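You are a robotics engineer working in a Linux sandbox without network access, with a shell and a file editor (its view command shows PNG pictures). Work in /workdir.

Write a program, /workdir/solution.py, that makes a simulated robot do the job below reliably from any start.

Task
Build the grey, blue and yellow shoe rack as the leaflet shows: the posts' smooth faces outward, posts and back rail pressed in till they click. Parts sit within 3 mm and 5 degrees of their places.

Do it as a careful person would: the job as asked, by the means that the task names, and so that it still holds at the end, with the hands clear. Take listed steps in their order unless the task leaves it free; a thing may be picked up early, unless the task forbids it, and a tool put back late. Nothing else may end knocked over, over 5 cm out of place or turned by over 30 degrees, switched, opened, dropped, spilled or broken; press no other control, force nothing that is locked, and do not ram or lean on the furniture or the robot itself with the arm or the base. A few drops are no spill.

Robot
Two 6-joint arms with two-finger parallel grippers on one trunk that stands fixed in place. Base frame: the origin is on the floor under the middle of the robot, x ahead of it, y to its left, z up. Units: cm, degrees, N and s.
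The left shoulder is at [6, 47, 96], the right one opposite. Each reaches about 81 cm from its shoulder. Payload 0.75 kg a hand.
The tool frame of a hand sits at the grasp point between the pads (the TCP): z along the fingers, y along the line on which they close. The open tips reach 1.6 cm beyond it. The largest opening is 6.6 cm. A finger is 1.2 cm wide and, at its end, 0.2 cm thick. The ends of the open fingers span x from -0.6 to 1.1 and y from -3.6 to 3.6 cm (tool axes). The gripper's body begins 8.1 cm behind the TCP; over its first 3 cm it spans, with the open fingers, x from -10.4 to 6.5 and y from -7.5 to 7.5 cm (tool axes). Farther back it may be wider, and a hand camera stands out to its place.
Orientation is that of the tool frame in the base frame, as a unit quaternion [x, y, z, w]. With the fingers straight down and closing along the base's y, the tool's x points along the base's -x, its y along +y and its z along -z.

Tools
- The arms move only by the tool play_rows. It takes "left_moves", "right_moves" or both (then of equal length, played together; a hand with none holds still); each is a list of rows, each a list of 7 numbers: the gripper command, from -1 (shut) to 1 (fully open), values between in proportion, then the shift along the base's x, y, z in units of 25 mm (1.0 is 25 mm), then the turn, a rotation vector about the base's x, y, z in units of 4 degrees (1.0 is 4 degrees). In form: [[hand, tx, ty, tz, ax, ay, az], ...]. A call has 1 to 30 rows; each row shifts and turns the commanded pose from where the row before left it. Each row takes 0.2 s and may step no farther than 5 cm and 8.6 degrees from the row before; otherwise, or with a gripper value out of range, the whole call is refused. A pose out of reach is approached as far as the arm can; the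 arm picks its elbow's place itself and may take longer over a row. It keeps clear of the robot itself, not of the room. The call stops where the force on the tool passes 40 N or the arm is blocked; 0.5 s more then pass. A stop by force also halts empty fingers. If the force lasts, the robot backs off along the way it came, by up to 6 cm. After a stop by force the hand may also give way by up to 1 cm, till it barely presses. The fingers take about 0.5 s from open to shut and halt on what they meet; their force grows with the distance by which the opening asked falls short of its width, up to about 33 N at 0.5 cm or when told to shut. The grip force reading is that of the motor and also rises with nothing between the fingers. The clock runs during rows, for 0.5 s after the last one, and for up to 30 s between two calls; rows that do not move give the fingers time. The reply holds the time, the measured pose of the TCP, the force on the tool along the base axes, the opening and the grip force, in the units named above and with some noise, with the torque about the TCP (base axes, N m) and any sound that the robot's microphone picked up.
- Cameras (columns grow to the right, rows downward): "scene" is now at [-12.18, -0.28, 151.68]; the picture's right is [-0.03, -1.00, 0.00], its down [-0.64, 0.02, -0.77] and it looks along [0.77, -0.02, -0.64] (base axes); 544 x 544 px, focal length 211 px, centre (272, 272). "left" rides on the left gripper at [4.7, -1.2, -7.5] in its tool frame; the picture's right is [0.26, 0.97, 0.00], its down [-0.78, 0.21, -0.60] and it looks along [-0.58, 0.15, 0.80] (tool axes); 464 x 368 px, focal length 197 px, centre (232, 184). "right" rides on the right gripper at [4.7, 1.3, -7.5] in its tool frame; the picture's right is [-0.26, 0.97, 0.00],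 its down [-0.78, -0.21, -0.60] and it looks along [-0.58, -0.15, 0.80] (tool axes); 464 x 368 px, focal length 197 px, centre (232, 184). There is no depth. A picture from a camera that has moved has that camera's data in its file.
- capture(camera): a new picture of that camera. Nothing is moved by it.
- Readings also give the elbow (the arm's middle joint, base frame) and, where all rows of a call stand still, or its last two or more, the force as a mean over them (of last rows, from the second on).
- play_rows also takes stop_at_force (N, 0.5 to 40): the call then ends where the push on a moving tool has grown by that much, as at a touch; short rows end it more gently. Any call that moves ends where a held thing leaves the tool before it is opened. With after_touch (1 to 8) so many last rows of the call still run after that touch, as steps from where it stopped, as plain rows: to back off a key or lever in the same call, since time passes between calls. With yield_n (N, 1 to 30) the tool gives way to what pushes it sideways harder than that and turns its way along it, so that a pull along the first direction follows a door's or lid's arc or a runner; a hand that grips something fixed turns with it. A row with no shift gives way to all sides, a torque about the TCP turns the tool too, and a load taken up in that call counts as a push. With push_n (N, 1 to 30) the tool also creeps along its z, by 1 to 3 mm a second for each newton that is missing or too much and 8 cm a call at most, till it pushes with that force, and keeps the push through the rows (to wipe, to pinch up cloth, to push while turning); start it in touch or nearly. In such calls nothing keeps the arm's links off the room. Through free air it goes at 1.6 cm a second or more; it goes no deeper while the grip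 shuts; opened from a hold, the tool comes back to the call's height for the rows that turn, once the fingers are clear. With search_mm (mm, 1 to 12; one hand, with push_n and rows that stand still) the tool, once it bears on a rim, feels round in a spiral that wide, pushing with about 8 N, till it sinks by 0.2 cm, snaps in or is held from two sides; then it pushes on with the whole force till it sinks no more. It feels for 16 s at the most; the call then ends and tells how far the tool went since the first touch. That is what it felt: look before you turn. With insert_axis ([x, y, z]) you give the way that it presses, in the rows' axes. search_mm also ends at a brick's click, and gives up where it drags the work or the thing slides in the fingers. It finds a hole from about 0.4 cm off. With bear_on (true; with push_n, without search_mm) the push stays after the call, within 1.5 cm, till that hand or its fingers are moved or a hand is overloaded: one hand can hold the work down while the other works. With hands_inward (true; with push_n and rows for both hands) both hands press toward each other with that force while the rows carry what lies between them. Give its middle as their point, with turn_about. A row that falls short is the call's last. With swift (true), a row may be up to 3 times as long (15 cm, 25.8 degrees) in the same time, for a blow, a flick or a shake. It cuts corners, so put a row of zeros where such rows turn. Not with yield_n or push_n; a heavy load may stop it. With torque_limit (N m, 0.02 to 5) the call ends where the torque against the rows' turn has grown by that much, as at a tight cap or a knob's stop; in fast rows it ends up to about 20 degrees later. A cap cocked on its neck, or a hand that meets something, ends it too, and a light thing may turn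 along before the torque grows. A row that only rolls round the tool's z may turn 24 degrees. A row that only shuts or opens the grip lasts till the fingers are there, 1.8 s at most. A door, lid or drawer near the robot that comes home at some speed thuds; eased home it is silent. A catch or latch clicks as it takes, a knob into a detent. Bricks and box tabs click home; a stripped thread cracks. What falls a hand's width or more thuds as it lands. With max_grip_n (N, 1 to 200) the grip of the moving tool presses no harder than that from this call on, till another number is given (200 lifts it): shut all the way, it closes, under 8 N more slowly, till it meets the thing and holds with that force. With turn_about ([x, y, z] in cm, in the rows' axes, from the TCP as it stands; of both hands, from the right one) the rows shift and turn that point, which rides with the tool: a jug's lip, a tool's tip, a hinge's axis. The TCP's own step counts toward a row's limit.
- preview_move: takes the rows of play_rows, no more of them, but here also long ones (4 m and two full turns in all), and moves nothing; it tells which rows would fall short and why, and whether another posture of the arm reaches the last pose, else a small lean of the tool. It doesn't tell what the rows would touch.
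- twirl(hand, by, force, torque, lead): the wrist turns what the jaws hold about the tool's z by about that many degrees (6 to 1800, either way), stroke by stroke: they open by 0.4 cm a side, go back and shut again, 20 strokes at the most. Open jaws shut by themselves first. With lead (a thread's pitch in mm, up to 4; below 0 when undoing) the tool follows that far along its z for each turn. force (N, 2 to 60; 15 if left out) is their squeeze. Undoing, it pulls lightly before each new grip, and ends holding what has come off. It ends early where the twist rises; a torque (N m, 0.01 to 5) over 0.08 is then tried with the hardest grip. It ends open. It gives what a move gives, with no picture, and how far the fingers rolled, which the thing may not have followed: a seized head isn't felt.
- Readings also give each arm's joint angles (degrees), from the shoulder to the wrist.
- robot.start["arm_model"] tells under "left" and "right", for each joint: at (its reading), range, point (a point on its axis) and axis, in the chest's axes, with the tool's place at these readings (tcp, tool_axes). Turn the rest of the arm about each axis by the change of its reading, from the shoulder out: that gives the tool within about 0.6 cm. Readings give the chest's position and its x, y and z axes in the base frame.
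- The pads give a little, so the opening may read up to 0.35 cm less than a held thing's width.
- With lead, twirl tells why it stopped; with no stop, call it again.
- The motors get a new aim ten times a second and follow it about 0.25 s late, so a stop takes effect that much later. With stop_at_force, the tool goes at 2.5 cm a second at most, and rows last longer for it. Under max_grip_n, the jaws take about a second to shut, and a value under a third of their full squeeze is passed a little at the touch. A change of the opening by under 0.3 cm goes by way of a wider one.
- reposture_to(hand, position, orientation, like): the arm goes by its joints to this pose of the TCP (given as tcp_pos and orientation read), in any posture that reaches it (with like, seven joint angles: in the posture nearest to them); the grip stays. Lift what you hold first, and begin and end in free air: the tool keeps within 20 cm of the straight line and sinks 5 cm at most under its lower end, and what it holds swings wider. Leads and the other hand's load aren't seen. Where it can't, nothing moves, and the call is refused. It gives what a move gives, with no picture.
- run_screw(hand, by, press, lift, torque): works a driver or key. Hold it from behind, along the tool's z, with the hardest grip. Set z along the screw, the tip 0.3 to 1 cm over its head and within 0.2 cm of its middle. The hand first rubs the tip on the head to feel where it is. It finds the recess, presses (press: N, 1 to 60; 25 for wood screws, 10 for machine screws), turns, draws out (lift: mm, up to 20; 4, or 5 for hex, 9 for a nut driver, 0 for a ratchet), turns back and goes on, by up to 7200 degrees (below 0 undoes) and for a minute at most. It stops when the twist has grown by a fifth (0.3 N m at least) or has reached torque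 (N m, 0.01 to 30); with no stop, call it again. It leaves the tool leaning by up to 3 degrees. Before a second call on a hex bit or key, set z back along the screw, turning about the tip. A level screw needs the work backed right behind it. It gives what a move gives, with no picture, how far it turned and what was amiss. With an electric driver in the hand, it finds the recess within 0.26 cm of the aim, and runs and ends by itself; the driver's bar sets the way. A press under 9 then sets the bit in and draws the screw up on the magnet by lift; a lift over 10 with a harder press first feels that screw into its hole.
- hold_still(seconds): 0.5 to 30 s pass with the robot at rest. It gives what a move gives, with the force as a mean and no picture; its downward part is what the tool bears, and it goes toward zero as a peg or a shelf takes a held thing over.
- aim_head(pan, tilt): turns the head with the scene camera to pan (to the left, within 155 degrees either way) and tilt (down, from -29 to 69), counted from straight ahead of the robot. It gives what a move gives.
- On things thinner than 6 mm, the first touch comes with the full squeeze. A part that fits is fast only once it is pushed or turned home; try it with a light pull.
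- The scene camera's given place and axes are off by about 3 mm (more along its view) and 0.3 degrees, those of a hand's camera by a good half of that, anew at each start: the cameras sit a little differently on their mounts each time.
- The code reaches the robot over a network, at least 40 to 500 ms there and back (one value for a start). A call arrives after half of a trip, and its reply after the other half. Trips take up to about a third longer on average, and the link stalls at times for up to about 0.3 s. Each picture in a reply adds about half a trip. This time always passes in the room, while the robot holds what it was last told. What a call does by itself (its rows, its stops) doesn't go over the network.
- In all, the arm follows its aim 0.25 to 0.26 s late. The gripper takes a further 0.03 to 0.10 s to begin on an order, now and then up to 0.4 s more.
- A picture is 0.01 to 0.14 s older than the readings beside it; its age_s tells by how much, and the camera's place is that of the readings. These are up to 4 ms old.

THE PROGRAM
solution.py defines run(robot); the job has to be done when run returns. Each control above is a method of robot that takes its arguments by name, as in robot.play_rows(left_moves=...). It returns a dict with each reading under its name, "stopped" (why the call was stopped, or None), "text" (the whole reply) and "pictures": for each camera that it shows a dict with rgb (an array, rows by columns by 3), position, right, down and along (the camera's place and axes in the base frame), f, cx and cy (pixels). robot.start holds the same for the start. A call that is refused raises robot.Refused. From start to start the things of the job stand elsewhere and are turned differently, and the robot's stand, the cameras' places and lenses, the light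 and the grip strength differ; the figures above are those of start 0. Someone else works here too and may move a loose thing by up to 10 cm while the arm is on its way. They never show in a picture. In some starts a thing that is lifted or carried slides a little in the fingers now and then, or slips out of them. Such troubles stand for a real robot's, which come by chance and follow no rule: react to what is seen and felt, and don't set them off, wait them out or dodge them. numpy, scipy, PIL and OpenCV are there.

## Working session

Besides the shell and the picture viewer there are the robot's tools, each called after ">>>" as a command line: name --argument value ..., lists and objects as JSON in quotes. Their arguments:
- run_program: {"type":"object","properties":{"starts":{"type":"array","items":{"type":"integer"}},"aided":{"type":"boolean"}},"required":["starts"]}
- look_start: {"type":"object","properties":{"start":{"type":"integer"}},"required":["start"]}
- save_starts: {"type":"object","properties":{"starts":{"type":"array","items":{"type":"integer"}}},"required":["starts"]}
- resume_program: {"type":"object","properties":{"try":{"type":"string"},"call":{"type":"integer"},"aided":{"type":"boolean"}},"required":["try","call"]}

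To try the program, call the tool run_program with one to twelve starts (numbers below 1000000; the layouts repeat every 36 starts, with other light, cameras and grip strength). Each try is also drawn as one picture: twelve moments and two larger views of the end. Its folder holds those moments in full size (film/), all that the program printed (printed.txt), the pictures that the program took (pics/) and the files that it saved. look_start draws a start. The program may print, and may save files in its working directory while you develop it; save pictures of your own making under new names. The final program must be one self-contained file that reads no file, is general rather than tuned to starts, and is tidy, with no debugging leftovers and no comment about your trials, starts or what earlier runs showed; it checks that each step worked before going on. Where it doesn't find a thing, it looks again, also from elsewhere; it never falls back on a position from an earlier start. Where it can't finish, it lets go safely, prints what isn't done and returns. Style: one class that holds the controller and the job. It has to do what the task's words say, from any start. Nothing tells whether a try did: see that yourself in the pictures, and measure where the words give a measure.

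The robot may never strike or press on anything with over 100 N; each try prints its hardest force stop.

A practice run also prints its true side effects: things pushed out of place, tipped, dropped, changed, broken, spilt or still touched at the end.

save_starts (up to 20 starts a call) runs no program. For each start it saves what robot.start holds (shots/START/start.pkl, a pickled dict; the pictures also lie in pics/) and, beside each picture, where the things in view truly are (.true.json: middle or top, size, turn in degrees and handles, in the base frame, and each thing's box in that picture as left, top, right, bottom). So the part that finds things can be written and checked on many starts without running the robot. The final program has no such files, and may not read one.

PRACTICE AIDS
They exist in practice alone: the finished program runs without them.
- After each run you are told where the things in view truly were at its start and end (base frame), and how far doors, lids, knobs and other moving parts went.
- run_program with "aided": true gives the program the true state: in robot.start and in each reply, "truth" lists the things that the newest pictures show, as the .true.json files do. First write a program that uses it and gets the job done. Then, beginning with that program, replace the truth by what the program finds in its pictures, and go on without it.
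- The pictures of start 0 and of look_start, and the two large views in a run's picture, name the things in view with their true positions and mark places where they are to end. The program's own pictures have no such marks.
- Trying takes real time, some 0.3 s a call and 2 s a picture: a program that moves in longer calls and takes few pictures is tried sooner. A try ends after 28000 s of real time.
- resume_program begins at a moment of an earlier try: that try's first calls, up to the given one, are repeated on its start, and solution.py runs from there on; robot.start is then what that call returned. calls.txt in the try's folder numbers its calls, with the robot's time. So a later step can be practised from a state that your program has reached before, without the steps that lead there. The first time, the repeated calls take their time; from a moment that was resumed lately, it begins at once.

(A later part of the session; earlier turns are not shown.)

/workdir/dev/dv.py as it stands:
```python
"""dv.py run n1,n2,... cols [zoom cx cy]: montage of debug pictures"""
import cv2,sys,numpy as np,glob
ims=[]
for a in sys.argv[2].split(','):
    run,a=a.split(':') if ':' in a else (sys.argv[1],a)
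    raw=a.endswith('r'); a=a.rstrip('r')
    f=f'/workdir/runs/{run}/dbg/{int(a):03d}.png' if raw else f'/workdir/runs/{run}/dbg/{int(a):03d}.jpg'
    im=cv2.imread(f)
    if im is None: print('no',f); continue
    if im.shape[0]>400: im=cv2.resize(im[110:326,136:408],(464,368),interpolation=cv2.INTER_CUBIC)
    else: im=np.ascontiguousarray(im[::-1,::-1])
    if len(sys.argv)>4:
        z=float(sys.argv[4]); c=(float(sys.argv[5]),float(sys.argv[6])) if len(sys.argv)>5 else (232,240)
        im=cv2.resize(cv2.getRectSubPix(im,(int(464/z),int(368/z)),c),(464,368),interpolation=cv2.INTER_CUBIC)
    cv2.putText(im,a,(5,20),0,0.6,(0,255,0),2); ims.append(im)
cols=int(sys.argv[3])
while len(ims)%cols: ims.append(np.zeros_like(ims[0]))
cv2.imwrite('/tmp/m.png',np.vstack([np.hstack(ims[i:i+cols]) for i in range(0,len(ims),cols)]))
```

>>> run_program --starts '[0,4,8,10,11,19,21,22,25,26,29,32]' --aided true

```text
start 0: the program ran to its end; ended at 116 s after 38 calls; force stops 0; side effects: none; picture: runs/025_start0/film.png
truly, at the start (base frame, cm): grey rack shelf middle [47.4, 1.4, 75.7], turned -99.0 degrees; grey corner post middle [44.3, -15.8, 76.8], turned -80.0 degrees; grey corner post middle [41.3, -31.1, 83.1], turned -90.0 degrees; grey side post middle [42.4, 19.7, 83.1], turned -90.0 degrees; grey side post middle [42.4, 28.7, 83.1], turned -90.0 degrees; blue rack shelf middle [48.8, 38.8, 88.0], turned 0.0 degrees; blue corner post middle [63.0, -13.9, 75.5], turned 119.0 degrees; blue corner post middle [52.3, -31.1, 83.1], turned -90.0 degrees; blue side post middle [53.4, 19.7, 83.1], turned -90.0 degrees; blue side post middle [53.4, 28.7, 83.1], turned -90.0 degrees; yellow rack shelf middle [48.9, -42.2, 88.0], turned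 0.0 degrees; yellow back rail middle [49.0, -53.1, 77.0], turned -6.0 degrees; rack parts board middle [52.9, -1.6, 76.9], turned -90.0 degrees
truly, at the end (base frame, cm): grey rack shelf middle [47.4, 1.4, 75.7], turned -99.0 degrees; grey corner post middle [44.3, -15.8, 76.8], turned -80.0 degrees; grey corner post middle [41.3, -31.1, 83.1], turned -90.0 degrees; grey side post middle [42.4, 19.7, 83.1], turned -90.0 degrees; grey side post middle [42.4, 28.7, 83.1], turned -90.0 degrees; blue rack shelf middle [48.8, 38.8, 88.0], turned 0.0 degrees; blue corner post middle [63.0, -13.9, 75.5], turned 119.0 degrees; blue corner post middle [52.3, -31.1, 83.1], turned -90.0 degrees; blue side post middle [53.4, 19.7, 83.1], turned -90.0 degrees; blue side post middle [53.4, 28.7, 83.1], turned -90.0 degrees; yellow rack shelf middle [48.9, -42.2, 88.0], turned 0.0 degrees; yellow back rail middle [49.0, -53.1, 77.0], turned -6.0 degrees
_pickle.PicklingError: Can't pickle <class '<run_path>.Rec'>: import of module '<run_path>' failed
cpu 12 s, 38 calls, time 115

start 4: the program ran to its end; ended at 101 s after 36 calls; force stops 0; side effects: none; picture: runs/025_start4/film.png
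truly, at the start (base frame, cm): grey rack shelf middle [52.6, 6.0, 75.7], turned -86.0 degrees; grey corner post middle [41.1, -11.3, 76.8], turned -84.0 degrees; grey corner post middle [38.9, -25.6, 83.1], turned -91.0 degrees; grey side post middle [41.1, 25.2, 83.1], turned -91.0 degrees; grey side post middle [41.3, 34.2, 83.1], turned -91.0 degrees; blue rack shelf middle [48.0, 44.1, 88.0], turned -1.0 degrees; blue corner post middle [50.1, -16.9, 83.1], turned -91.0 degrees; blue corner post middle [40.3, -19.4, 78.5], turned 36.0 degrees; blue side post middle [52.1, 24.9, 83.1], turned -91.0 degrees; blue side post middle [52.3, 33.9, 83.1], turned -91.0 degrees; yellow rack shelf middle [46.2, -36.8, 88.0], turned -1.0 degrees; yellow back rail middle [60.7, -23.2, 77.9], turned -91.0 degrees; green football shirt middle [44.6, 59.7, 77.0], its own corners (two of the hem, then the upper outer ends) [[41.1, 60.8, 74.1], [42.1, 66.6, 74.2], [40.2, 62.9, 76.3], [48.1, 59.7, 74.1]], the middle of its top edge [48.0, 66.0, 74.2], 21% lying open; rack parts board middle [51.1, 3.6, 76.9], turned -91.0 degrees
truly, at the end (base frame, cm): grey rack shelf middle [52.6, 6.0, 75.7], turned -86.0 degrees; grey corner post middle [41.1, -11.3, 76.8], turned -84.0 degrees; grey corner post middle [38.9, -25.6, 83.1], turned -91.0 degrees; grey side post middle [41.1, 25.2, 83.1], turned -91.0 degrees; grey side post middle [41.3, 34.2, 83.1], turned -91.0 degrees; blue rack shelf middle [48.0, 44.1, 88.0], turned -1.0 degrees; blue corner post middle [50.1, -16.9, 83.1], turned -91.0 degrees; blue corner post middle [40.3, -19.4, 78.5], turned 36.0 degrees; blue side post middle [52.1, 24.9, 83.1], turned -91.0 degrees; blue side post middle [52.3, 33.9, 83.1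], turned -91.0 degrees; yellow rack shelf middle [46.2, -36.8, 88.0], turned -1.0 degrees; yellow back rail middle [60.7, -23.2, 77.9], turned -91.0 degrees; rack parts board middle [51.1, 3.6, 76.9], turned -91.0 degrees
_pickle.PicklingError: Can't pickle <class '<run_path>.Rec'>: import of module '<run_path>' failed
cpu 12 s, 36 calls, time 100

start 8: the program ran to its end; ended at 104 s after 41 calls; force stops 0; side effects: none; picture: runs/025_start8/film.png
truly, at the start (base frame, cm): grey rack shelf middle [46.6, 2.6, 75.7], turned -87.0 degrees; grey corner post middle [39.5, -10.3, 78.5], turned -4.0 degrees; grey corner post middle [36.2, -36.3, 76.9], turned -89.0 degrees; grey side post middle [35.8, 20.8, 83.1], turned -91.0 degrees; grey side post middle [36.0, 29.8, 83.1], turned -91.0 degrees; blue rack shelf middle [42.7, 39.8, 88.0], turned -1.0 degrees; blue corner post middle [46.2, -9.1, 78.5], turned 5.0 degrees; blue corner post middle [44.5, -30.2, 83.1], turned -91.0 degrees; blue side post middle [46.8, 20.5, 83.1], turned -91.0 degrees; blue side post middle [47.0, 29.5, 83.1], turned -91.0 degrees; yellow rack shelf middle [40.8, -41.2, 88.0], turned -1.0 degrees; yellow back rail middle [52.6, -25.7, 77.9], turned 82.0 degrees; rack parts board middle [45.8, -0.8, 76.9], turned -91.0 degrees; green football shirt middle [39.6, 54.7, 77.0], its own corners (two of the hem, then the upper outer ends) [[36.1, 55.8, 74.1], [37.1, 61.6, 74.2], [35.2, 57.9, 76.3], [43.1, 54.7, 74.1]], the middle of its top edge [43.0, 61.0, 74.2], 21% lying open
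truly, at the end (base frame, cm): grey rack shelf middle [46.6, 2.6, 75.7], turned -87.0 degrees; grey corner post middle [39.5, -10.3, 78.5], turned -4.0 degrees; grey corner post middle [36.2, -36.3, 76.9], turned -89.0 degrees; grey side post middle [35.8, 20.8, 83.1], turned -91.0 degrees; grey side post middle [36.0, 29.8, 83.1], turned -91.0 degrees; blue rack shelf middle [42.7, 39.8, 88.0], turned -1.0 degrees; blue corner post middle [46.2, -9.1, 78.5], turned 5.0 degrees; blue corner post middle [44.5, -30.2, 83.1], turned -91.0 degrees; blue side post middle [46.8, 20.5, 83.1], turned -91.0 degrees; blue side post middle [47.0, 29.5, 83.1], turned -91.0 degrees; yellow rack shelf middle [40.8, -41.2, 88.0], turned -1.0 degrees; yellow back rail middle [52.6, -25.7, 77.9], turned 82.0 degrees; rack parts board middle [45.8, -0.8, 76.9], turned -91.0 degrees
_pickle.PicklingError: Can't pickle <class '<run_path>.Rec'>: import of module '<run_path>' failed
cpu 14 s, 41 calls, time 104

start 10: the program ran to its end; ended at 105 s after 41 calls; force stops 0; side effects: none; picture: runs/025_start10/film.png
truly, at the start (base frame, cm): grey rack shelf middle [51.6, -2.8, 75.7], turned 91.0 degrees; grey corner post middle [46.9, -18.3, 78.1], turned 18.0 degrees; grey corner post middle [45.8, -37.4, 78.5], turned -33.0 degrees; grey side post middle [40.0, 14.4, 83.1], turned -90.0 degrees; grey side post middle [40.0, 23.4, 83.1], turned -90.0 degrees; blue rack shelf middle [46.5, 33.5, 88.0], turned 0.0 degrees; blue corner post middle [34.3, -22.9, 76.8], turned -50.0 degrees; blue corner post middle [50.0, -36.5, 83.1], turned -90.0 degrees; blue side post middle [51.0, 14.4, 83.1], turned -90.0 degrees; blue side post middle [51.0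, 23.4, 83.1], turned -90.0 degrees; yellow rack shelf middle [46.5, -47.5, 88.0], turned 0.0 degrees; yellow back rail middle [74.3, -25.1, 77.0], turned 82.0 degrees; rack parts board middle [50.5, -7.0, 76.9], turned -90.0 degrees; green football shirt middle [44.6, 49.7, 77.0], its own corners (two of the hem, then the upper outer ends) [[41.1, 50.8, 74.1], [42.1, 56.6, 74.2], [40.2, 52.9, 76.3], [48.1, 49.7, 74.1]], the middle of its top edge [48.0, 56.0, 74.2], 21% lying open
truly, at the end (base frame, cm): grey rack shelf middle [51.6, -2.8, 75.7], turned 91.0 degrees; grey corner post middle [46.9, -18.3, 78.1], turned 18.0 degrees; grey corner post middle [45.8, -37.4, 78.5], turned -33.0 degrees; grey side post middle [40.0, 14.4, 83.1], turned -90.0 degrees; grey side post middle [40.0, 23.4, 83.1], turned -90.0 degrees; blue rack shelf middle [46.5, 33.5, 88.0], turned 0.0 degrees; blue corner post middle [34.3, -22.9, 76.8], turned -50.0 degrees; blue corner post middle [50.0, -36.5, 83.1], turned -90.0 degrees; blue side post middle [51.0, 14.4, 83.1], turned -90.0 degrees; blue side post middle [51.0, 23.4, 83.1], turned -90.0 degrees; yellow rack shelf middle [46.5, -47.5, 88.0], turned 0.0 degrees; yellow back rail middle [74.3, -25.1, 77.0], turned 82.0 degrees; rack parts board middle [50.5, -7.0, 76.9], turned -90.0 degrees
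_pickle.PicklingError: Can't pickle <class '<run_path>.Rec'>: import of module '<run_path>' failed
cpu 14 s, 41 calls, time 104

start 11: the program ran to its end; ended at 86 s after 36 calls; force stops 0; side effects: none; picture: runs/025_start11/film.png
truly, at the start (base frame, cm): grey rack shelf middle [57.9, 15.5, 75.7], turned -177.0 degrees; grey corner post middle [42.6, 3.0, 75.1], turned -170.0 degrees; grey corner post middle [43.9, -26.2, 82.9], turned -126.0 degrees; grey side post middle [40.4, 31.2, 83.1], turned -90.0 degrees; grey side post middle [40.3, 40.2, 83.1], turned -90.0 degrees; blue rack shelf middle [46.7, 50.4, 88.0], turned 0.0 degrees; blue corner post middle [50.6, -10.5, 83.1], turned -90.0 degrees; blue corner post middle [50.6, -19.5, 83.1], turned -90.0 degrees; blue side post middle [51.4, 31.3, 83.1], turned -90.0 degrees; blue side post middle [51.3, 40.3, 83.1], turned -90.0 degrees; yellow rack shelf middle [47.3, -30.6, 88.0], turned 0.0 degrees; yellow back rail middle [72.2, -21.5, 76.2], turned -100.0 degrees; rack parts board middle [51.0, 9.9, 76.9], turned -90.0 degrees
truly, at the end (base frame, cm): grey rack shelf middle [57.9, 15.5, 75.7], turned -177.0 degrees; grey corner post middle [42.6, 3.0, 75.1], turned -170.0 degrees; grey corner post middle [43.9, -26.2, 82.9], turned -126.0 degrees; grey side post middle [40.4, 31.2, 83.1], turned -90.0 degrees; grey side post middle [40.3, 40.2, 83.1], turned -90.0 degrees; blue rack shelf middle [46.7, 50.4, 88.0], turned 0.0 degrees; blue corner post middle [50.6, -10.5, 83.1], turned -90.0 degrees; blue corner post middle [50.6, -19.5, 83.1], turned -90.0 degrees; blue side post middle [51.4, 31.3, 83.1], turned -90.0 degrees; blue side post middle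 [51.3, 40.3, 83.1], turned -90.0 degrees; yellow rack shelf middle [47.3, -30.6, 88.0], turned 0.0 degrees; yellow back rail middle [72.2, -21.5, 76.2], turned -100.0 degrees; rack parts board middle [51.0, 9.9, 76.9], turned -90.0 degrees
_pickle.PicklingError: Can't pickle <class '<run_path>.Rec'>: import of module '<run_path>' failed
cpu 12 s, 36 calls, time 86

start 19: the program ran to its end; ended at 114 s after 40 calls; force stops 0; side effects: none; picture: runs/025_start19/film.png
truly, at the start (base frame, cm): grey rack shelf middle [51.8, -5.1, 75.7], turned 171.0 degrees; grey corner post middle [38.9, -27.4, 83.1], turned -90.0 degrees; grey corner post middle [53.7, -43.2, 77.6], turned -91.0 degrees; grey side post middle [40.0, 14.4, 83.1], turned -90.0 degrees; grey side post middle [40.0, 23.4, 83.1], turned -90.0 degrees; blue rack shelf middle [46.5, 33.5, 88.0], turned 0.0 degrees; blue corner post middle [49.9, -27.4, 83.1], turned -90.0 degrees; blue corner post middle [49.1, -42.0, 78.1], turned 90.0 degrees; blue side post middle [51.0, 14.4, 83.1], turned -90.0 degrees; blue side post middle [51.0, 23.4, 83.1], turned -90.0 degrees; yellow rack shelf middle [46.5, -47.5, 88.0], turned 0.0 degrees; yellow back rail middle [77.8, -31.2, 77.0], turned 62.0 degrees; rack parts board middle [50.5, -7.0, 76.9], turned -90.0 degrees
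truly, at the end (base frame, cm): grey rack shelf middle [51.8, -5.1, 75.7], turned 171.0 degrees; grey corner post middle [38.9, -27.4, 83.1], turned -90.0 degrees; grey corner post middle [53.7, -43.2, 77.6], turned -91.0 degrees; grey side post middle [40.0, 14.4, 83.1], turned -90.0 degrees; grey side post middle [40.0, 23.4, 83.1], turned -90.0 degrees; blue rack shelf middle [46.5, 33.5, 88.0], turned 0.0 degrees; blue corner post middle [49.9, -27.4, 83.1], turned -90.0 degrees; blue corner post middle [49.1, -42.0, 78.1], turned 90.0 degrees; blue side post middle [51.0, 14.4, 83.1], turned -90.0 degrees; blue side post middle [51.0, 23.4, 83.1], turned -90.0 degrees; yellow rack shelf middle [46.5, -47.5, 88.0], turned 0.0 degrees; yellow back rail middle [77.8, -31.2, 77.0], turned 62.0 degrees; rack parts board middle [50.5, -7.0, 76.9], turned -90.0 degrees
_pickle.PicklingError: Can't pickle <class '<run_path>.Rec'>: import of module '<run_path>' failed
cpu 15 s, 40 calls, time 114

start 21: the program ran to its end; ended at 172 s after 61 calls; force stops 0; side effects: none; picture: runs/025_start21/film.png
truly, at the start (base frame, cm): grey rack shelf middle [52.3, -2.0, 75.7], turned -5.0 degrees; grey corner post middle [33.9, -22.5, 83.1], turned -90.0 degrees; grey corner post middle [36.3, -37.6, 82.8], turned -130.0 degrees; grey side post middle [35.0, 19.3, 83.1], turned -90.0 degrees; grey side post middle [35.0, 28.3, 83.1], turned -90.0 degrees; blue rack shelf middle [42.0, 38.5, 88.0], turned 0.0 degrees; blue corner post middle [45.9, -16.1, 75.9], turned 115.0 degrees; blue corner post middle [44.9, -31.5, 83.1], turned -90.0 degrees; blue side post middle [46.0, 19.3, 83.1], turned -90.0 degrees; blue side post middle [46.0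, 28.3, 83.1], turned -90.0 degrees; yellow rack shelf middle [41.5, -42.5, 88.0], turned 0.0 degrees; yellow back rail middle [76.1, -18.7, 77.0], turned 109.0 degrees; rack parts board middle [45.5, -2.0, 76.9], turned -90.0 degrees; green football shirt middle [39.6, 54.7, 77.0], its own corners (two of the hem, then the upper outer ends) [[36.1, 55.8, 74.1], [37.1, 61.6, 74.2], [35.2, 57.9, 76.3], [43.1, 54.7, 74.1]], the middle of its top edge [43.0, 61.0, 74.2], 21% lying open
truly, at the end (base frame, cm): grey rack shelf middle [52.3, -2.0, 75.7], turned -5.0 degrees; grey corner post middle [33.9, -22.5, 83.1], turned -90.0 degrees; grey corner post middle [36.3, -37.6, 82.8], turned -130.0 degrees; grey side post middle [35.0, 19.3, 83.1], turned -90.0 degrees; grey side post middle [35.0, 28.3, 83.1], turned -90.0 degrees; blue rack shelf middle [42.0, 38.5, 88.0], turned 0.0 degrees; blue corner post middle [45.9, -16.1, 75.9], turned 115.0 degrees; blue corner post middle [44.9, -31.5, 83.1], turned -90.0 degrees; blue side post middle [46.0, 19.3, 83.1], turned -90.0 degrees; blue side post middle [46.0, 28.3, 83.1], turned -90.0 degrees; yellow rack shelf middle [41.5, -42.5, 88.0], turned 0.0 degrees; yellow back rail middle [76.1, -18.7, 77.0], turned 109.0 degrees; rack parts board middle [45.5, -2.0, 76.9], turned -90.0 degrees; green football shirt middle [39.6, 54.7, 77.0], its own corners (two of the hem, then the upper outer ends) [[36.1, 55.8, 74.1], [37.1, 61.6, 74.2], [35.2, 57.9, 76.3], [43.1, 54.7, 74.1]], the middle of its top edge [43.0, 61.0, 74.2], 21% lying open; shoe rack leaflet middle [79.4, 24.5, 87.3], turned -96.0 degrees; green football shirt middle [59.4, 59.3, 77.0], its own corners (two of the hem, then the upper outer ends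) [[62.9, 58.2, 74.1], [61.9, 52.4, 74.2], [63.8, 56.1, 76.3], [55.9, 59.3, 74.1]], the middle of its top edge [56.0, 53.0, 74.2], 21% lying open
_pickle.PicklingError: Can't pickle <class '<run_path>.Rec'>: import of module '<run_path>' failed
cpu 27 s, 61 calls, time 172

start 22: the program ran to its end; ended at 197 s after 65 calls; force stops 0; side effects: none; picture: runs/025_start22/film.png
truly, at the start (base frame, cm): grey rack shelf middle [46.0, -9.1, 75.7], turned 92.0 degrees; grey corner post middle [36.6, -32.6, 83.1], turned -88.0 degrees; grey corner post middle [55.6, -48.9, 78.2], turned -88.0 degrees; grey side post middle [36.4, 9.2, 83.1], turned -88.0 degrees; grey side post middle [36.1, 18.2, 83.1], turned -88.0 degrees; blue rack shelf middle [42.3, 28.5, 88.0], turned 2.0 degrees; blue corner post middle [39.5, -27.8, 76.9], turned 92.0 degrees; blue corner post middle [55.2, -36.6, 78.1], turned 14.0 degrees; blue side post middle [47.4, 9.6, 83.1], turned -88.0 degrees; blue side post middle [47.1, 18.6, 83.1], turned -88.0 degrees; yellow rack shelf middle [44.7, -52.4, 88.0], turned 2.0 degrees; yellow back rail middle [65.1, -30.9, 76.7], turned 91.0 degrees; rack parts board middle [47.5, -11.8, 76.9], turned -88.0 degrees
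truly, at the end (base frame, cm): grey rack shelf middle [46.0, -9.1, 75.7], turned 92.0 degrees; grey corner post middle [36.6, -32.6, 83.1], turned -88.0 degrees; grey corner post middle [55.6, -48.9, 78.2], turned -88.0 degrees; grey side post middle [36.4, 9.2, 83.1], turned -88.0 degrees; grey side post middle [36.1, 18.2, 83.1], turned -88.0 degrees; blue rack shelf middle [42.3, 28.5, 88.0], turned 2.0 degrees; blue corner post middle [39.5, -27.8, 76.9], turned 92.0 degrees; blue corner post middle [55.2, -36.6, 78.1], turned 14.0 degrees; blue side post middle [47.4, 9.6, 83.1], turned -88.0 degrees; blue side post middle [47.1, 18.6, 83.1], turned -88.0 degrees; yellow rack shelf middle [44.7, -52.4, 88.0], turned 2.0 degrees; yellow back rail middle [65.1, -30.9, 76.7], turned 91.0 degrees; rack parts board middle [47.5, -11.8, 76.9], turned -88.0 degrees; green football shirt middle [39.6, 44.7, 77.0], its own corners (two of the hem, then the upper outer ends) [[36.1, 45.8, 74.1], [37.1, 51.6, 74.2], [35.2, 47.9, 76.3], [43.1, 44.7, 74.1]], the middle of its top edge [43.0, 51.0, 74.2], 21% lying open
_pickle.PicklingError: Can't pickle <class '<run_path>.Rec'>: import of module '<run_path>' failed
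cpu 31 s, 65 calls, time 196

start 25: the program ran to its end; ended at 120 s after 45 calls; force stops 0; side effects: none; picture: runs/025_start25/film.png
truly, at the start (base frame, cm): grey rack shelf middle [53.2, -6.3, 75.7], turned -87.0 degrees; grey corner post middle [37.1, -32.1, 77.1], turned 12.0 degrees; grey corner post middle [34.9, -40.3, 76.8], turned 71.0 degrees; grey side post middle [41.1, 14.5, 83.1], turned -87.0 degrees; grey side post middle [40.7, 23.5, 83.1], turned -87.0 degrees; blue rack shelf middle [46.6, 34.0, 88.0], turned 3.0 degrees; blue corner post middle [54.2, -34.6, 78.5], turned -147.0 degrees; blue corner post middle [44.1, -42.6, 77.7], turned 103.0 degrees; blue side post middle [52.1, 15.1, 83.1], turned -87.0 degrees; blue side post middle [51.6, 24.1, 83.1], turned -87.0 degrees; yellow rack shelf middle [50.8, -46.9, 88.0], turned 3.0 degrees; yellow back rail middle [64.2, -32.2, 77.9], turned -87.0 degrees; rack parts board middle [52.7, -6.3, 76.9], turned -87.0 degrees
truly, at the end (base frame, cm): grey rack shelf middle [53.2, -6.3, 75.7], turned -87.0 degrees; grey corner post middle [37.1, -32.1, 77.1], turned 12.0 degrees; grey corner post middle [34.9, -40.3, 76.8], turned 71.0 degrees; grey side post middle [41.1, 14.5, 83.1], turned -87.0 degrees; grey side post middle [40.7, 23.5, 83.1], turned -87.0 degrees; blue rack shelf middle [46.6, 34.0, 88.0], turned 3.0 degrees; blue corner post middle [54.2, -34.6, 78.5], turned -147.0 degrees; blue corner post middle [44.1, -42.6, 77.7], turned 103.0 degrees; blue side post middle [52.1, 15.1, 83.1], turned -87.0 degrees; blue side post middle [51.6, 24.1, 83.1], turned -87.0 degrees; yellow rack shelf middle [50.8, -46.9, 88.0], turned 3.0 degrees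; yellow back rail middle [64.2, -32.2, 77.9], turned -87.0 degrees; rack parts board middle [52.7, -6.3, 76.9], turned -87.0 degrees
_pickle.PicklingError: Can't pickle <class '<run_path>.Rec'>: import of module '<run_path>' failed
cpu 18 s, 45 calls, time 120

start 26: the program ran to its end; ended at 114 s after 40 calls; force stops 0; side effects: none; picture: runs/025_start26/film.png
truly, at the start (base frame, cm): grey rack shelf middle [57.2, -2.2, 75.7], turned -169.0 degrees; grey corner post middle [43.7, -21.1, 76.8], turned -80.0 degrees; grey corner post middle [73.0, -35.9, 75.9], turned -172.0 degrees; grey side post middle [41.3, 14.9, 83.1], turned -89.0 degrees; grey side post middle [41.1, 23.9, 83.1], turned -89.0 degrees; blue rack shelf middle [47.3, 34.2, 88.0], turned 1.0 degrees; blue corner post middle [37.0, -15.1, 76.8], turned 84.0 degrees; blue side post middle [52.3, 15.2, 83.1], turned -89.0 degrees; blue side post middle [52.1, 24.2, 83.1], turned -89.0 degrees; yellow rack shelf middle [49.2, -46.8, 88.0], turned 1.0 degrees; yellow back rail middle [63.0, -32.5, 77.9], turned -89.0 degrees; rack parts board middle [52.3, -6.2, 76.9], turned -89.0 degrees
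truly, at the end (base frame, cm): grey rack shelf middle [57.2, -2.2, 75.7], turned -169.0 degrees; grey corner post middle [43.7, -21.1, 76.8], turned -80.0 degrees; grey corner post middle [73.0, -35.9, 75.9], turned -172.0 degrees; grey side post middle [41.3, 14.9, 83.1], turned -89.0 degrees; grey side post middle [41.1, 23.9, 83.1], turned -89.0 degrees; blue rack shelf middle [47.3, 34.2, 88.0], turned 1.0 degrees; blue corner post middle [37.0, -15.1, 76.8], turned 84.0 degrees; blue corner post middle [63.5, -54.9, 75.9], turned -105.0 degrees; blue side post middle [52.3, 15.2, 83.1], turned -89.0 degrees; blue side post middle [52.1, 24.2, 83.1], turned -89.0 degrees; yellow rack shelf middle [49.2, -46.8, 88.0], turned 1.0 degrees; yellow back rail middle [63.0, -32.5, 77.9], turned -89.0 degrees
_pickle.PicklingError: Can't pickle <class '<run_path>.Rec'>: import of module '<run_path>' failed
cpu 14 s, 40 calls, time 114

start 29: the program ran to its end; ended at 115 s after 44 calls; force stops 0; side effects: none; picture: runs/025_start29/film.png
truly, at the start (base frame, cm): grey rack shelf middle [49.5, 2.2, 75.7], turned 101.0 degrees; grey corner post middle [35.5, -21.2, 83.1], turned -92.0 degrees; grey corner post middle [33.2, -35.9, 76.9], turned -90.0 degrees; grey side post middle [38.2, 20.5, 83.1], turned -92.0 degrees; grey side post middle [38.6, 29.5, 83.1], turned -92.0 degrees; blue rack shelf middle [45.5, 39.4, 88.0], turned -2.0 degrees; blue corner post middle [46.5, -21.7, 83.1], turned -92.0 degrees; blue corner post middle [37.3, -36.7, 77.9], turned 86.0 degrees; blue side post middle [49.2, 20.1, 83.1], turned -92.0 degrees; blue side post middle [49.6, 29.1, 83.1], turned -92.0 degrees; yellow rack shelf middle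 [42.2, -41.6, 88.0], turned -2.0 degrees; yellow back rail middle [56.9, -28.2, 77.9], turned -92.0 degrees; rack parts board middle [47.8, -1.3, 76.9], turned -92.0 degrees
truly, at the end (base frame, cm): grey rack shelf middle [49.5, 2.2, 75.7], turned 101.0 degrees; grey corner post middle [35.5, -21.2, 83.1], turned -92.0 degrees; grey corner post middle [33.2, -35.9, 76.9], turned -90.0 degrees; grey side post middle [38.2, 20.5, 83.1], turned -92.0 degrees; grey side post middle [38.6, 29.5, 83.1], turned -92.0 degrees; blue rack shelf middle [45.5, 39.4, 88.0], turned -2.0 degrees; blue corner post middle [46.5, -21.7, 83.1], turned -92.0 degrees; blue corner post middle [37.3, -36.7, 77.9], turned 86.0 degrees; blue side post middle [49.2, 20.1, 83.1], turned -92.0 degrees; blue side post middle [49.6, 29.1, 83.1], turned -92.0 degrees; yellow rack shelf middle [42.2, -41.6, 88.0], turned -2.0 degrees; yellow back rail middle [56.9, -28.2, 77.9], turned -92.0 degrees; rack parts board middle [47.8, -1.3, 76.9], turned -92.0 degrees; green football shirt middle [39.6, 54.7, 77.0], its own corners (two of the hem, then the upper outer ends) [[36.1, 55.8, 74.1], [37.1, 61.6, 74.2], [35.2, 57.9, 76.3], [43.1, 54.7, 74.1]], the middle of its top edge [43.0, 61.0, 74.2], 21% lying open
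_pickle.PicklingError: Can't pickle <class '<run_path>.Rec'>: import of module '<run_path>' failed
cpu 17 s, 44 calls, time 115

start 32: the program ran to its end; ended at 187 s after 64 calls; force stops 0; side effects: none; picture: runs/025_start32/film.png
truly, at the start (base frame, cm): grey rack shelf middle [53.1, 0.1, 75.7], turned 95.0 degrees; grey corner post middle [41.7, -24.6, 83.1], turned -90.0 degrees; grey corner post middle [60.9, -40.2, 82.9], turned -143.0 degrees; grey side post middle [42.5, 17.3, 83.1], turned -90.0 degrees; grey side post middle [42.4, 26.3, 83.1], turned -90.0 degrees; blue rack shelf middle [48.9, 36.4, 88.0], turned 0.0 degrees; blue corner post middle [52.7, -24.5, 83.1], turned -90.0 degrees; blue corner post middle [48.7, -54.7, 75.9], turned 123.0 degrees; blue side post middle [53.5, 17.3, 83.1], turned -90.0 degrees; blue side post middle [53.4, 26.3, 83.1], turned -90.0 degrees; yellow rack shelf middle [49.4, -44.5, 88.0], turned 0.0 degrees; yellow back rail middle [75.2, -34.7, 76.2], turned -107.0 degrees; rack parts board middle [53.1, -4.1, 76.9], turned -90.0 degrees
truly, at the end (base frame, cm): grey rack shelf middle [53.1, 0.1, 75.7], turned 95.0 degrees; grey corner post middle [41.7, -24.6, 83.1], turned -90.0 degrees; grey corner post middle [60.9, -40.2, 82.9], turned -143.0 degrees; grey side post middle [42.5, 17.3, 83.1], turned -90.0 degrees; grey side post middle [42.4, 26.3, 83.1], turned -90.0 degrees; blue rack shelf middle [48.9, 36.4, 88.0], turned 0.0 degrees; blue corner post middle [52.7, -24.5, 83.1], turned -90.0 degrees; blue corner post middle [48.7, -54.7, 75.9], turned 123.0 degrees; blue side post middle [53.5, 17.3, 83.1], turned -90.0 degrees; blue side post middle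 [53.4, 26.3, 83.1], turned -90.0 degrees; yellow rack shelf middle [49.4, -44.5, 88.0], turned 0.0 degrees; yellow back rail middle [75.2, -34.7, 76.2], turned -107.0 degrees; rack parts board middle [53.1, -4.1, 76.9], turned -90.0 degrees; shoe rack leaflet middle [84.3, 21.3, 87.3], turned -83.0 degrees
_pickle.PicklingError: Can't pickle <class '<run_path>.Rec'>: import of module '<run_path>' failed
cpu 25 s, 64 calls, time 187
```

```bash
cd /workdir && for r in runs/025_*; do echo "== $(basename $r) $(grep holder $r/notes.txt | awk '{printf "%s ", $NF}')"; grep -E "found|nothing|vanished|FAIL|ERR" $r/notes.txt | sed 's/  */ /g; s/corner post/cp/' | cut -c1-130; done
```

```text
== 025_start0 0.24 0.83 0.23 0.81 0.78 0.84 0.91 0.84 0.32 0.24 0.24 0.31 
[29] found grey cp 1 0.80 [ -7.99 -13.99 -0. ] 0.80/0.92 0.71/0.71 0.67/0.55
[33] found blue cp 1 0.86 [ 10. -12.01 2. ] 0.87/0.87 0.60/0.60 0.48/0.48
[38] found yellow rail 0.47 [ 0.01 -48.03 0. ] 0.93/0.93 0.75/0.75 0.61/0.61
[38] ERR grey cp 1 0.2 tilt 90/90 yaw 9/-80
[38] ERR blue cp 1 0.3 tilt 87/87 yaw -161/119
[38] ERR yellow rail 0.3 tilt 1/0 yaw -7/-6
== 025_start10 0.22 0.15 0.18 0.84 0.91 0.90 0.91 0.88 0.18 0.20 0.15 0.16 0.33 
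[29] found grey cp 1 0.77 [ -4.96 -29.93 2.99] 0.83/0.95 0.66/0.78 0.71/0.59
[33] found grey cp 2 0.76 [ -3.99 -10.01 2. ] 0.87/0.99 0.71/0.83 0.74/0.62
[37] found blue cp 1 0.86 [-16.01 -15.97 -0.01] 0.84/0.96 0.67/0.55 0.65/0.53
[41] found yellow rail 0.79 [ 22.99 -18. 2. ] 0.91/0.91 0.74/0.74 0.48/0.48
[41] ERR grey cp 1 0.2 tilt 91/90 yaw 58/-33
[41] ERR grey cp 2 0.1 tilt 79/79 yaw 108/18
[41] ERR blue cp 1 0.2 tilt 89/90 yaw 39/-50
[41] ERR yellow rail 0.3 tilt 1/0 yaw 82/82
== 025_start11 0.21 0.24 0.62 0.74 0.70 0.65 0.68 0.74 0.37 0.21 0.22 0.38 
[28] found grey cp 1 0.75 [-8.97 -7. 1. ] 0.85/0.85 0.56/0.56 0.53/0.53
[32] found grey cp 2 0.61 [ -7.07 -38. 7.99] 0.72/0.84 0.48/0.60 0.52/0.40
[36] found yellow rail 0.84 [ 21. -32.02 0. ] 0.79/0.79 0.71/0.71 0.64/0.64
[36] ERR grey cp 1 0.6 tilt 89/88 yaw -81/-170
[36] ERR grey cp 2 0.2 tilt 13/14 yaw -81/-126
[36] ERR yellow rail 0.3 tilt 102/97 yaw -100/-100
== 025_start19 0.85 0.14 0.85 0.11 0.84 0.78 0.80 0.86 0.36 0.12 0.13 0.33 
[28] found grey cp 2 0.72 [ 2.04 -37.01 0.01] 0.61/0.73 0.60/0.60 0.56/0.56
[32] found grey cp 2 0.76 [ 3.03 -37.01 2. ] 0.65/0.77 0.60/0.60 0.53/0.53
[36] found blue cp 2 0.80 [ -1. -34.98 2.02] 0.91/1.03 0.67/0.79 0.62/0.50
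[40] found yellow rail 0.79 [ 26. -24. 3.] 0.90/0.90 0.73/0.73 0.58/0.58
[40] ERR grey cp 2 0.2 tilt 83/83 yaw -9/-91
[40] ERR blue cp 2 0.4 tilt 100/100 yaw 152/90
[40] ERR yellow rail 0.2 tilt 2/0 yaw 61/62
== 025_start21 0.78 0.16 0.10 0.82 0.86 0.79 0.82 0.82 0.36 0.16 0.11 0.35 
[28] vanished grey cp 2 0.47 [63.55 31.86 79.93]
[32] found grey cp 2 0.47 [ 2. 21.01 9.99] 0.30/0.42 0.34/0.34 0.30/0.30
[36] found grey cp 2 0.50 [ 2.03 20.99 8.99] 0.38/0.38 0.36/0.36 0.31/0.31
[40] found grey cp 2 0.54 [ 1.03 20.99 8.99] 0.27/0.27 0.26/0.26 0.26/0.26
[44] vanished grey cp 2 0.44 [ 45.35 -14.11 77.94]
[48] found grey cp 2 0.49 [ -8.99 -36.97 8.98] 0.53/0.65 0.49/0.48 0.50/0.38
[53] found grey cp 2 0.51 [ -8.99 -36.98 8.99] 0.84/0.96 0.63/0.51 0.55/0.43
[57] found blue cp 1 0.80 [ 0.99 -14. 2. ] 0.85/0.85 0.63/0.63 0.58/0.58
[61] found yellow rail 0.74 [ 29. -16. 3.] 0.77/0.77 0.61/0.61 0.43/0.43
[61] ERR grey cp 2 0.2 tilt 19/19 yaw -86/-130
[61] ERR blue cp 1 0.1 tilt 86/87 yaw -145/115
[61] ERR yellow rail 0.3 tilt 2/0 yaw 109/109
== 025_start22 0.71 0.13 0.11 0.17 0.83 0.82 0.87 0.85 0.23 0.12 0.12 0.17 0.23 
[29] found grey cp 2 0.75 [ 8.01 -38. 2.01] 0.50/0.58 0.51/0.51 0.48/0.48
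[33] found grey cp 2 0.76 [ 8.04 -37.94 -0.01] 0.41/0.53 0.46/0.51 0.38/0.38
[37] found grey cp 2 0.79 [ 7.98 -38.01 0.01] 0.43/0.55 0.41/0.53 0.35/0.35
[41] found grey cp 2 0.64 [ 2.98 -36.01 0. ] 0.41/0.41 0.36/0.36 0.34/0.34
[45] found grey cp 2 0.61 [ 3.01 -35.98 -0. ] 0.42/0.42 0.32/0.32 0.30/0.30
[49] found grey cp 2 0.61 [ 4. -37. -0.] 0.45/0.45 0.32/0.32 0.31/0.31
[53] found blue cp 1 0.84 [ -8.98 -16.02 -0.02] 0.84/0.92 0.68/0.59 0.65/0.57
[57] found blue cp 2 0.81 [ 6.01 -24.99 2. ] 0.81/0.92 0.55/0.67 0.65/0.53
[61] found yellow rail 0.91 [ 16. -19.99 0. ] 0.82/0.82 0.78/0.78 0.77/0.77
[65] found yellow rail 0.92 [ 16.01 -20. -0.01] 0.83/0.83 0.74/0.74 0.70/0.70
[65] ERR grey cp 2 5.7 tilt 159/77 yaw 155/-88
[65] ERR blue cp 1 0.3 tilt 89/90 yaw -162/92
[65] ERR blue cp 2 0.4 tilt 89/90 yaw 115/14
[65] ERR yellow rail 0.3 tilt 88/90 yaw 92/91
== 025_start25 0.18 0.13 0.15 0.24 0.91 0.89 0.90 0.85 0.78 0.19 0.15 0.17 0.24 
[29] found grey cp 1 0.80 [-21.99 -31.98 0.01] 0.65/0.77 0.47/0.59 0.60/0.48
[33] found grey cp 2 0.79 [-17.96 -25.97 -0. ] 0.85/0.97 0.65/0.77 0.63/0.75
[37] found blue cp 1 0.82 [-10.99 -35.99 1.01] 0.83/0.95 0.76/0.88 0.73/0.61
[41] found blue cp 1 0.85 [-10.99 -35.99 1. ] 0.84/0.96 0.75/0.87 0.76/0.64
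[45] found blue cp 2 0.83 [ -0. -29. 3.] 0.88/1.00 0.65/0.77 0.61/0.73
[45] ERR grey cp 1 0.1 tilt 92/90 yaw 160/71
[45] ERR grey cp 2 0.2 tilt 96/97 yaw -137/12
[45] ERR blue cp 1 0.2 tilt 82/81 yaw -175/103
[45] ERR blue cp 2 0.1 tilt 90/90 yaw -59/-147
== 025_start26 0.16 0.10 0.15 0.18 0.87 0.85 0.90 0.86 0.79 0.19 0.11 0.15 0.18 
[28] found grey cp 1 0.76 [ -8.97 -14.93 -0.01] 0.80/0.92 0.77/0.77 0.72/0.72
[32] found grey cp 2 0.77 [ 19.98 -29.99 -0. ] 0.82/0.94 0.62/0.74 0.65/0.53
[36] found blue cp 1 0.84 [-16. -8.99 -0. ] 0.87/0.99 0.52/0.64 0.65/0.53
[40] found blue cp 2 0.71 [ 11.99 -52.01 1.01] 0.85/0.97 0.72/0.60 0.63/0.51
[40] ERR grey cp 1 0.5 tilt 90/90 yaw 6/-80
[40] ERR grey cp 2 0.2 tilt 90/90 yaw -83/-172
[40] ERR blue cp 1 0.2 tilt 89/90 yaw 173/84
[40] ERR blue cp 2 0.2 tilt 90/90 yaw -18/-105
== 025_start29 0.65 0.11 0.73 0.15 0.75 0.70 0.75 0.76 0.78 0.13 0.14 
[28] found grey cp 2 0.66 [-19.02 -34.03 0.01] 0.60/0.72 0.56/0.67 0.56/0.67
[32] found grey cp 2 0.71 [-13.03 -34.95 0.99] 0.21/0.21 0.20/0.20 0.23/0.11
[36] found grey cp 2 0.72 [-18.02 -35.01 0.01] 0.23/0.35 0.20/0.32 0.23/0.11
[40] found grey cp 2 0.73 [-17.99 -34.99 -0. ] 0.67/0.79 0.61/0.73 0.54/0.54
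[44] found blue cp 2 0.87 [ -9. -37.01 2.01] 0.76/0.86 0.61/0.70 0.62/0.54
[44] ERR grey cp 2 0.2 tilt 90/89 yaw 29/-90
[44] ERR blue cp 2 0.3 tilt 91/91 yaw -139/86
== 025_start32 0.83 0.13 0.86 0.14 0.83 0.75 0.86 0.83 0.36 0.11 0.14 0.36 
[28] vanished grey cp 2 0.51 [ 73.46 -56.02 74.93]
[32] vanished grey cp 2 0.50 [55.34 16.95 90.89]
[36] vanished grey cp 2 0.41 [26.28 35.92 90.88]
[40] found grey cp 2 0.38 [ 2.01 21. 16. ] 0.28/0.40 0.36/0.36 0.34/0.34
[44] found grey cp 2 0.41 [ 2.01 20.99 10. ] 0.36/0.48 0.28/0.40 0.31/0.31
[48] vanished grey cp 2 0.42 [55.32 16.96 84.89]
[52] found grey cp 2 0.48 [ 0.96 -50. 1. ] 0.62/0.74 0.60/0.72 0.53/0.65
[56] found grey cp 2 0.49 [ -5. -49. -0.] 0.67/0.79 0.53/0.65 0.51/0.63
[60] found blue cp 2 0.83 [ -4.98 -51. -0.01] 0.88/1.00 0.78/0.66 0.69/0.57
[64] found yellow rail 0.87 [ 22.02 -30.97 -0.01] 0.85/0.85 0.68/0.68 0.66/0.66
[64] ERR grey cp 2 20.8 tilt 90/13 yaw -132/-143
[64] ERR blue cp 2 0.5 tilt 91/90 yaw -146/123
[64] ERR yellow rail 0.2 tilt 98/98 yaw -108/-107
== 025_start4 0.17 0.81 0.82 0.16 0.82 0.77 0.92 0.91 0.76 0.20 0.15 
[28] found grey cp 1 0.79 [ -9.99 -14.93 -0.01] 0.71/0.83 0.79/0.79 0.59/0.47
[32] found grey cp 1 0.82 [-10.02 -15. -0.01] 0.71/0.83 0.67/0.55 0.57/0.45
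[36] found blue cp 2 0.83 [-11.01 -23. 3. ] 0.88/1.00 0.60/0.72 0.66/0.54
[36] ERR grey cp 1 0.5 tilt 92/90 yaw 13/-84
[36] ERR blue cp 2 0.1 tilt 90/90 yaw 128/36
== 025_start8 0.13 0.16 0.11 0.75 0.78 0.67 0.68 0.74 0.36 0.13 0.16 0.10 0.36 
[29] found grey cp 1 0.81 [-5.06 -7.99 3. ] 0.78/0.90 0.40/0.52 0.59/0.47
[33] found grey cp 2 0.61 [ -8.05 -35.98 0.01] 0.88/1.00 0.65/0.77 0.73/0.73
[37] found blue cp 1 0.81 [-0.01 -7.98 3. ] 0.84/0.96 0.75/0.63 0.67/0.55
[41] found yellow rail 0.68 [ 6. -24.99 4. ] 0.89/0.89 0.78/0.78 0.60/0.60
[41] ERR grey cp 1 0.2 tilt 91/90 yaw 86/-4
[41] ERR grey cp 2 0.4 tilt 91/90 yaw 17/-89
[41] ERR blue cp 1 0.3 tilt 89/90 yaw 95/5
[41] ERR yellow rail 0.3 tilt 1/0 yaw 82/82
```

```bash
cd /workdir && ls runs/025_start22/dbg | grep png | tr '\n' ' '; echo; python3 dev/dv.py 025_start22 27r,29r,33r,025_start32:26r,025_start32:20r,025_start32:40r,025_start21:32r,025_start21:48r,025_start21:53r 3
```

```text
006.png 008.png 010.png 012.png 016.png 018.png 020.png 022.png 024.png 027.png 029.png 031.png 033.png 035.png 037.png 039.png 041.png 043.png 045.png 047.png 049.png 051.png 053.png 055.png 057.png 059.png 061.png 063.png 065.png 
no /workdir/runs/025_start32/dbg/020.png[ WARN:0@0.051] global loadsave.cpp:275 findDecoder imread_('/workdir/runs/025_start32/dbg/020.png'): can't open/read file: check file path/integrity
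```

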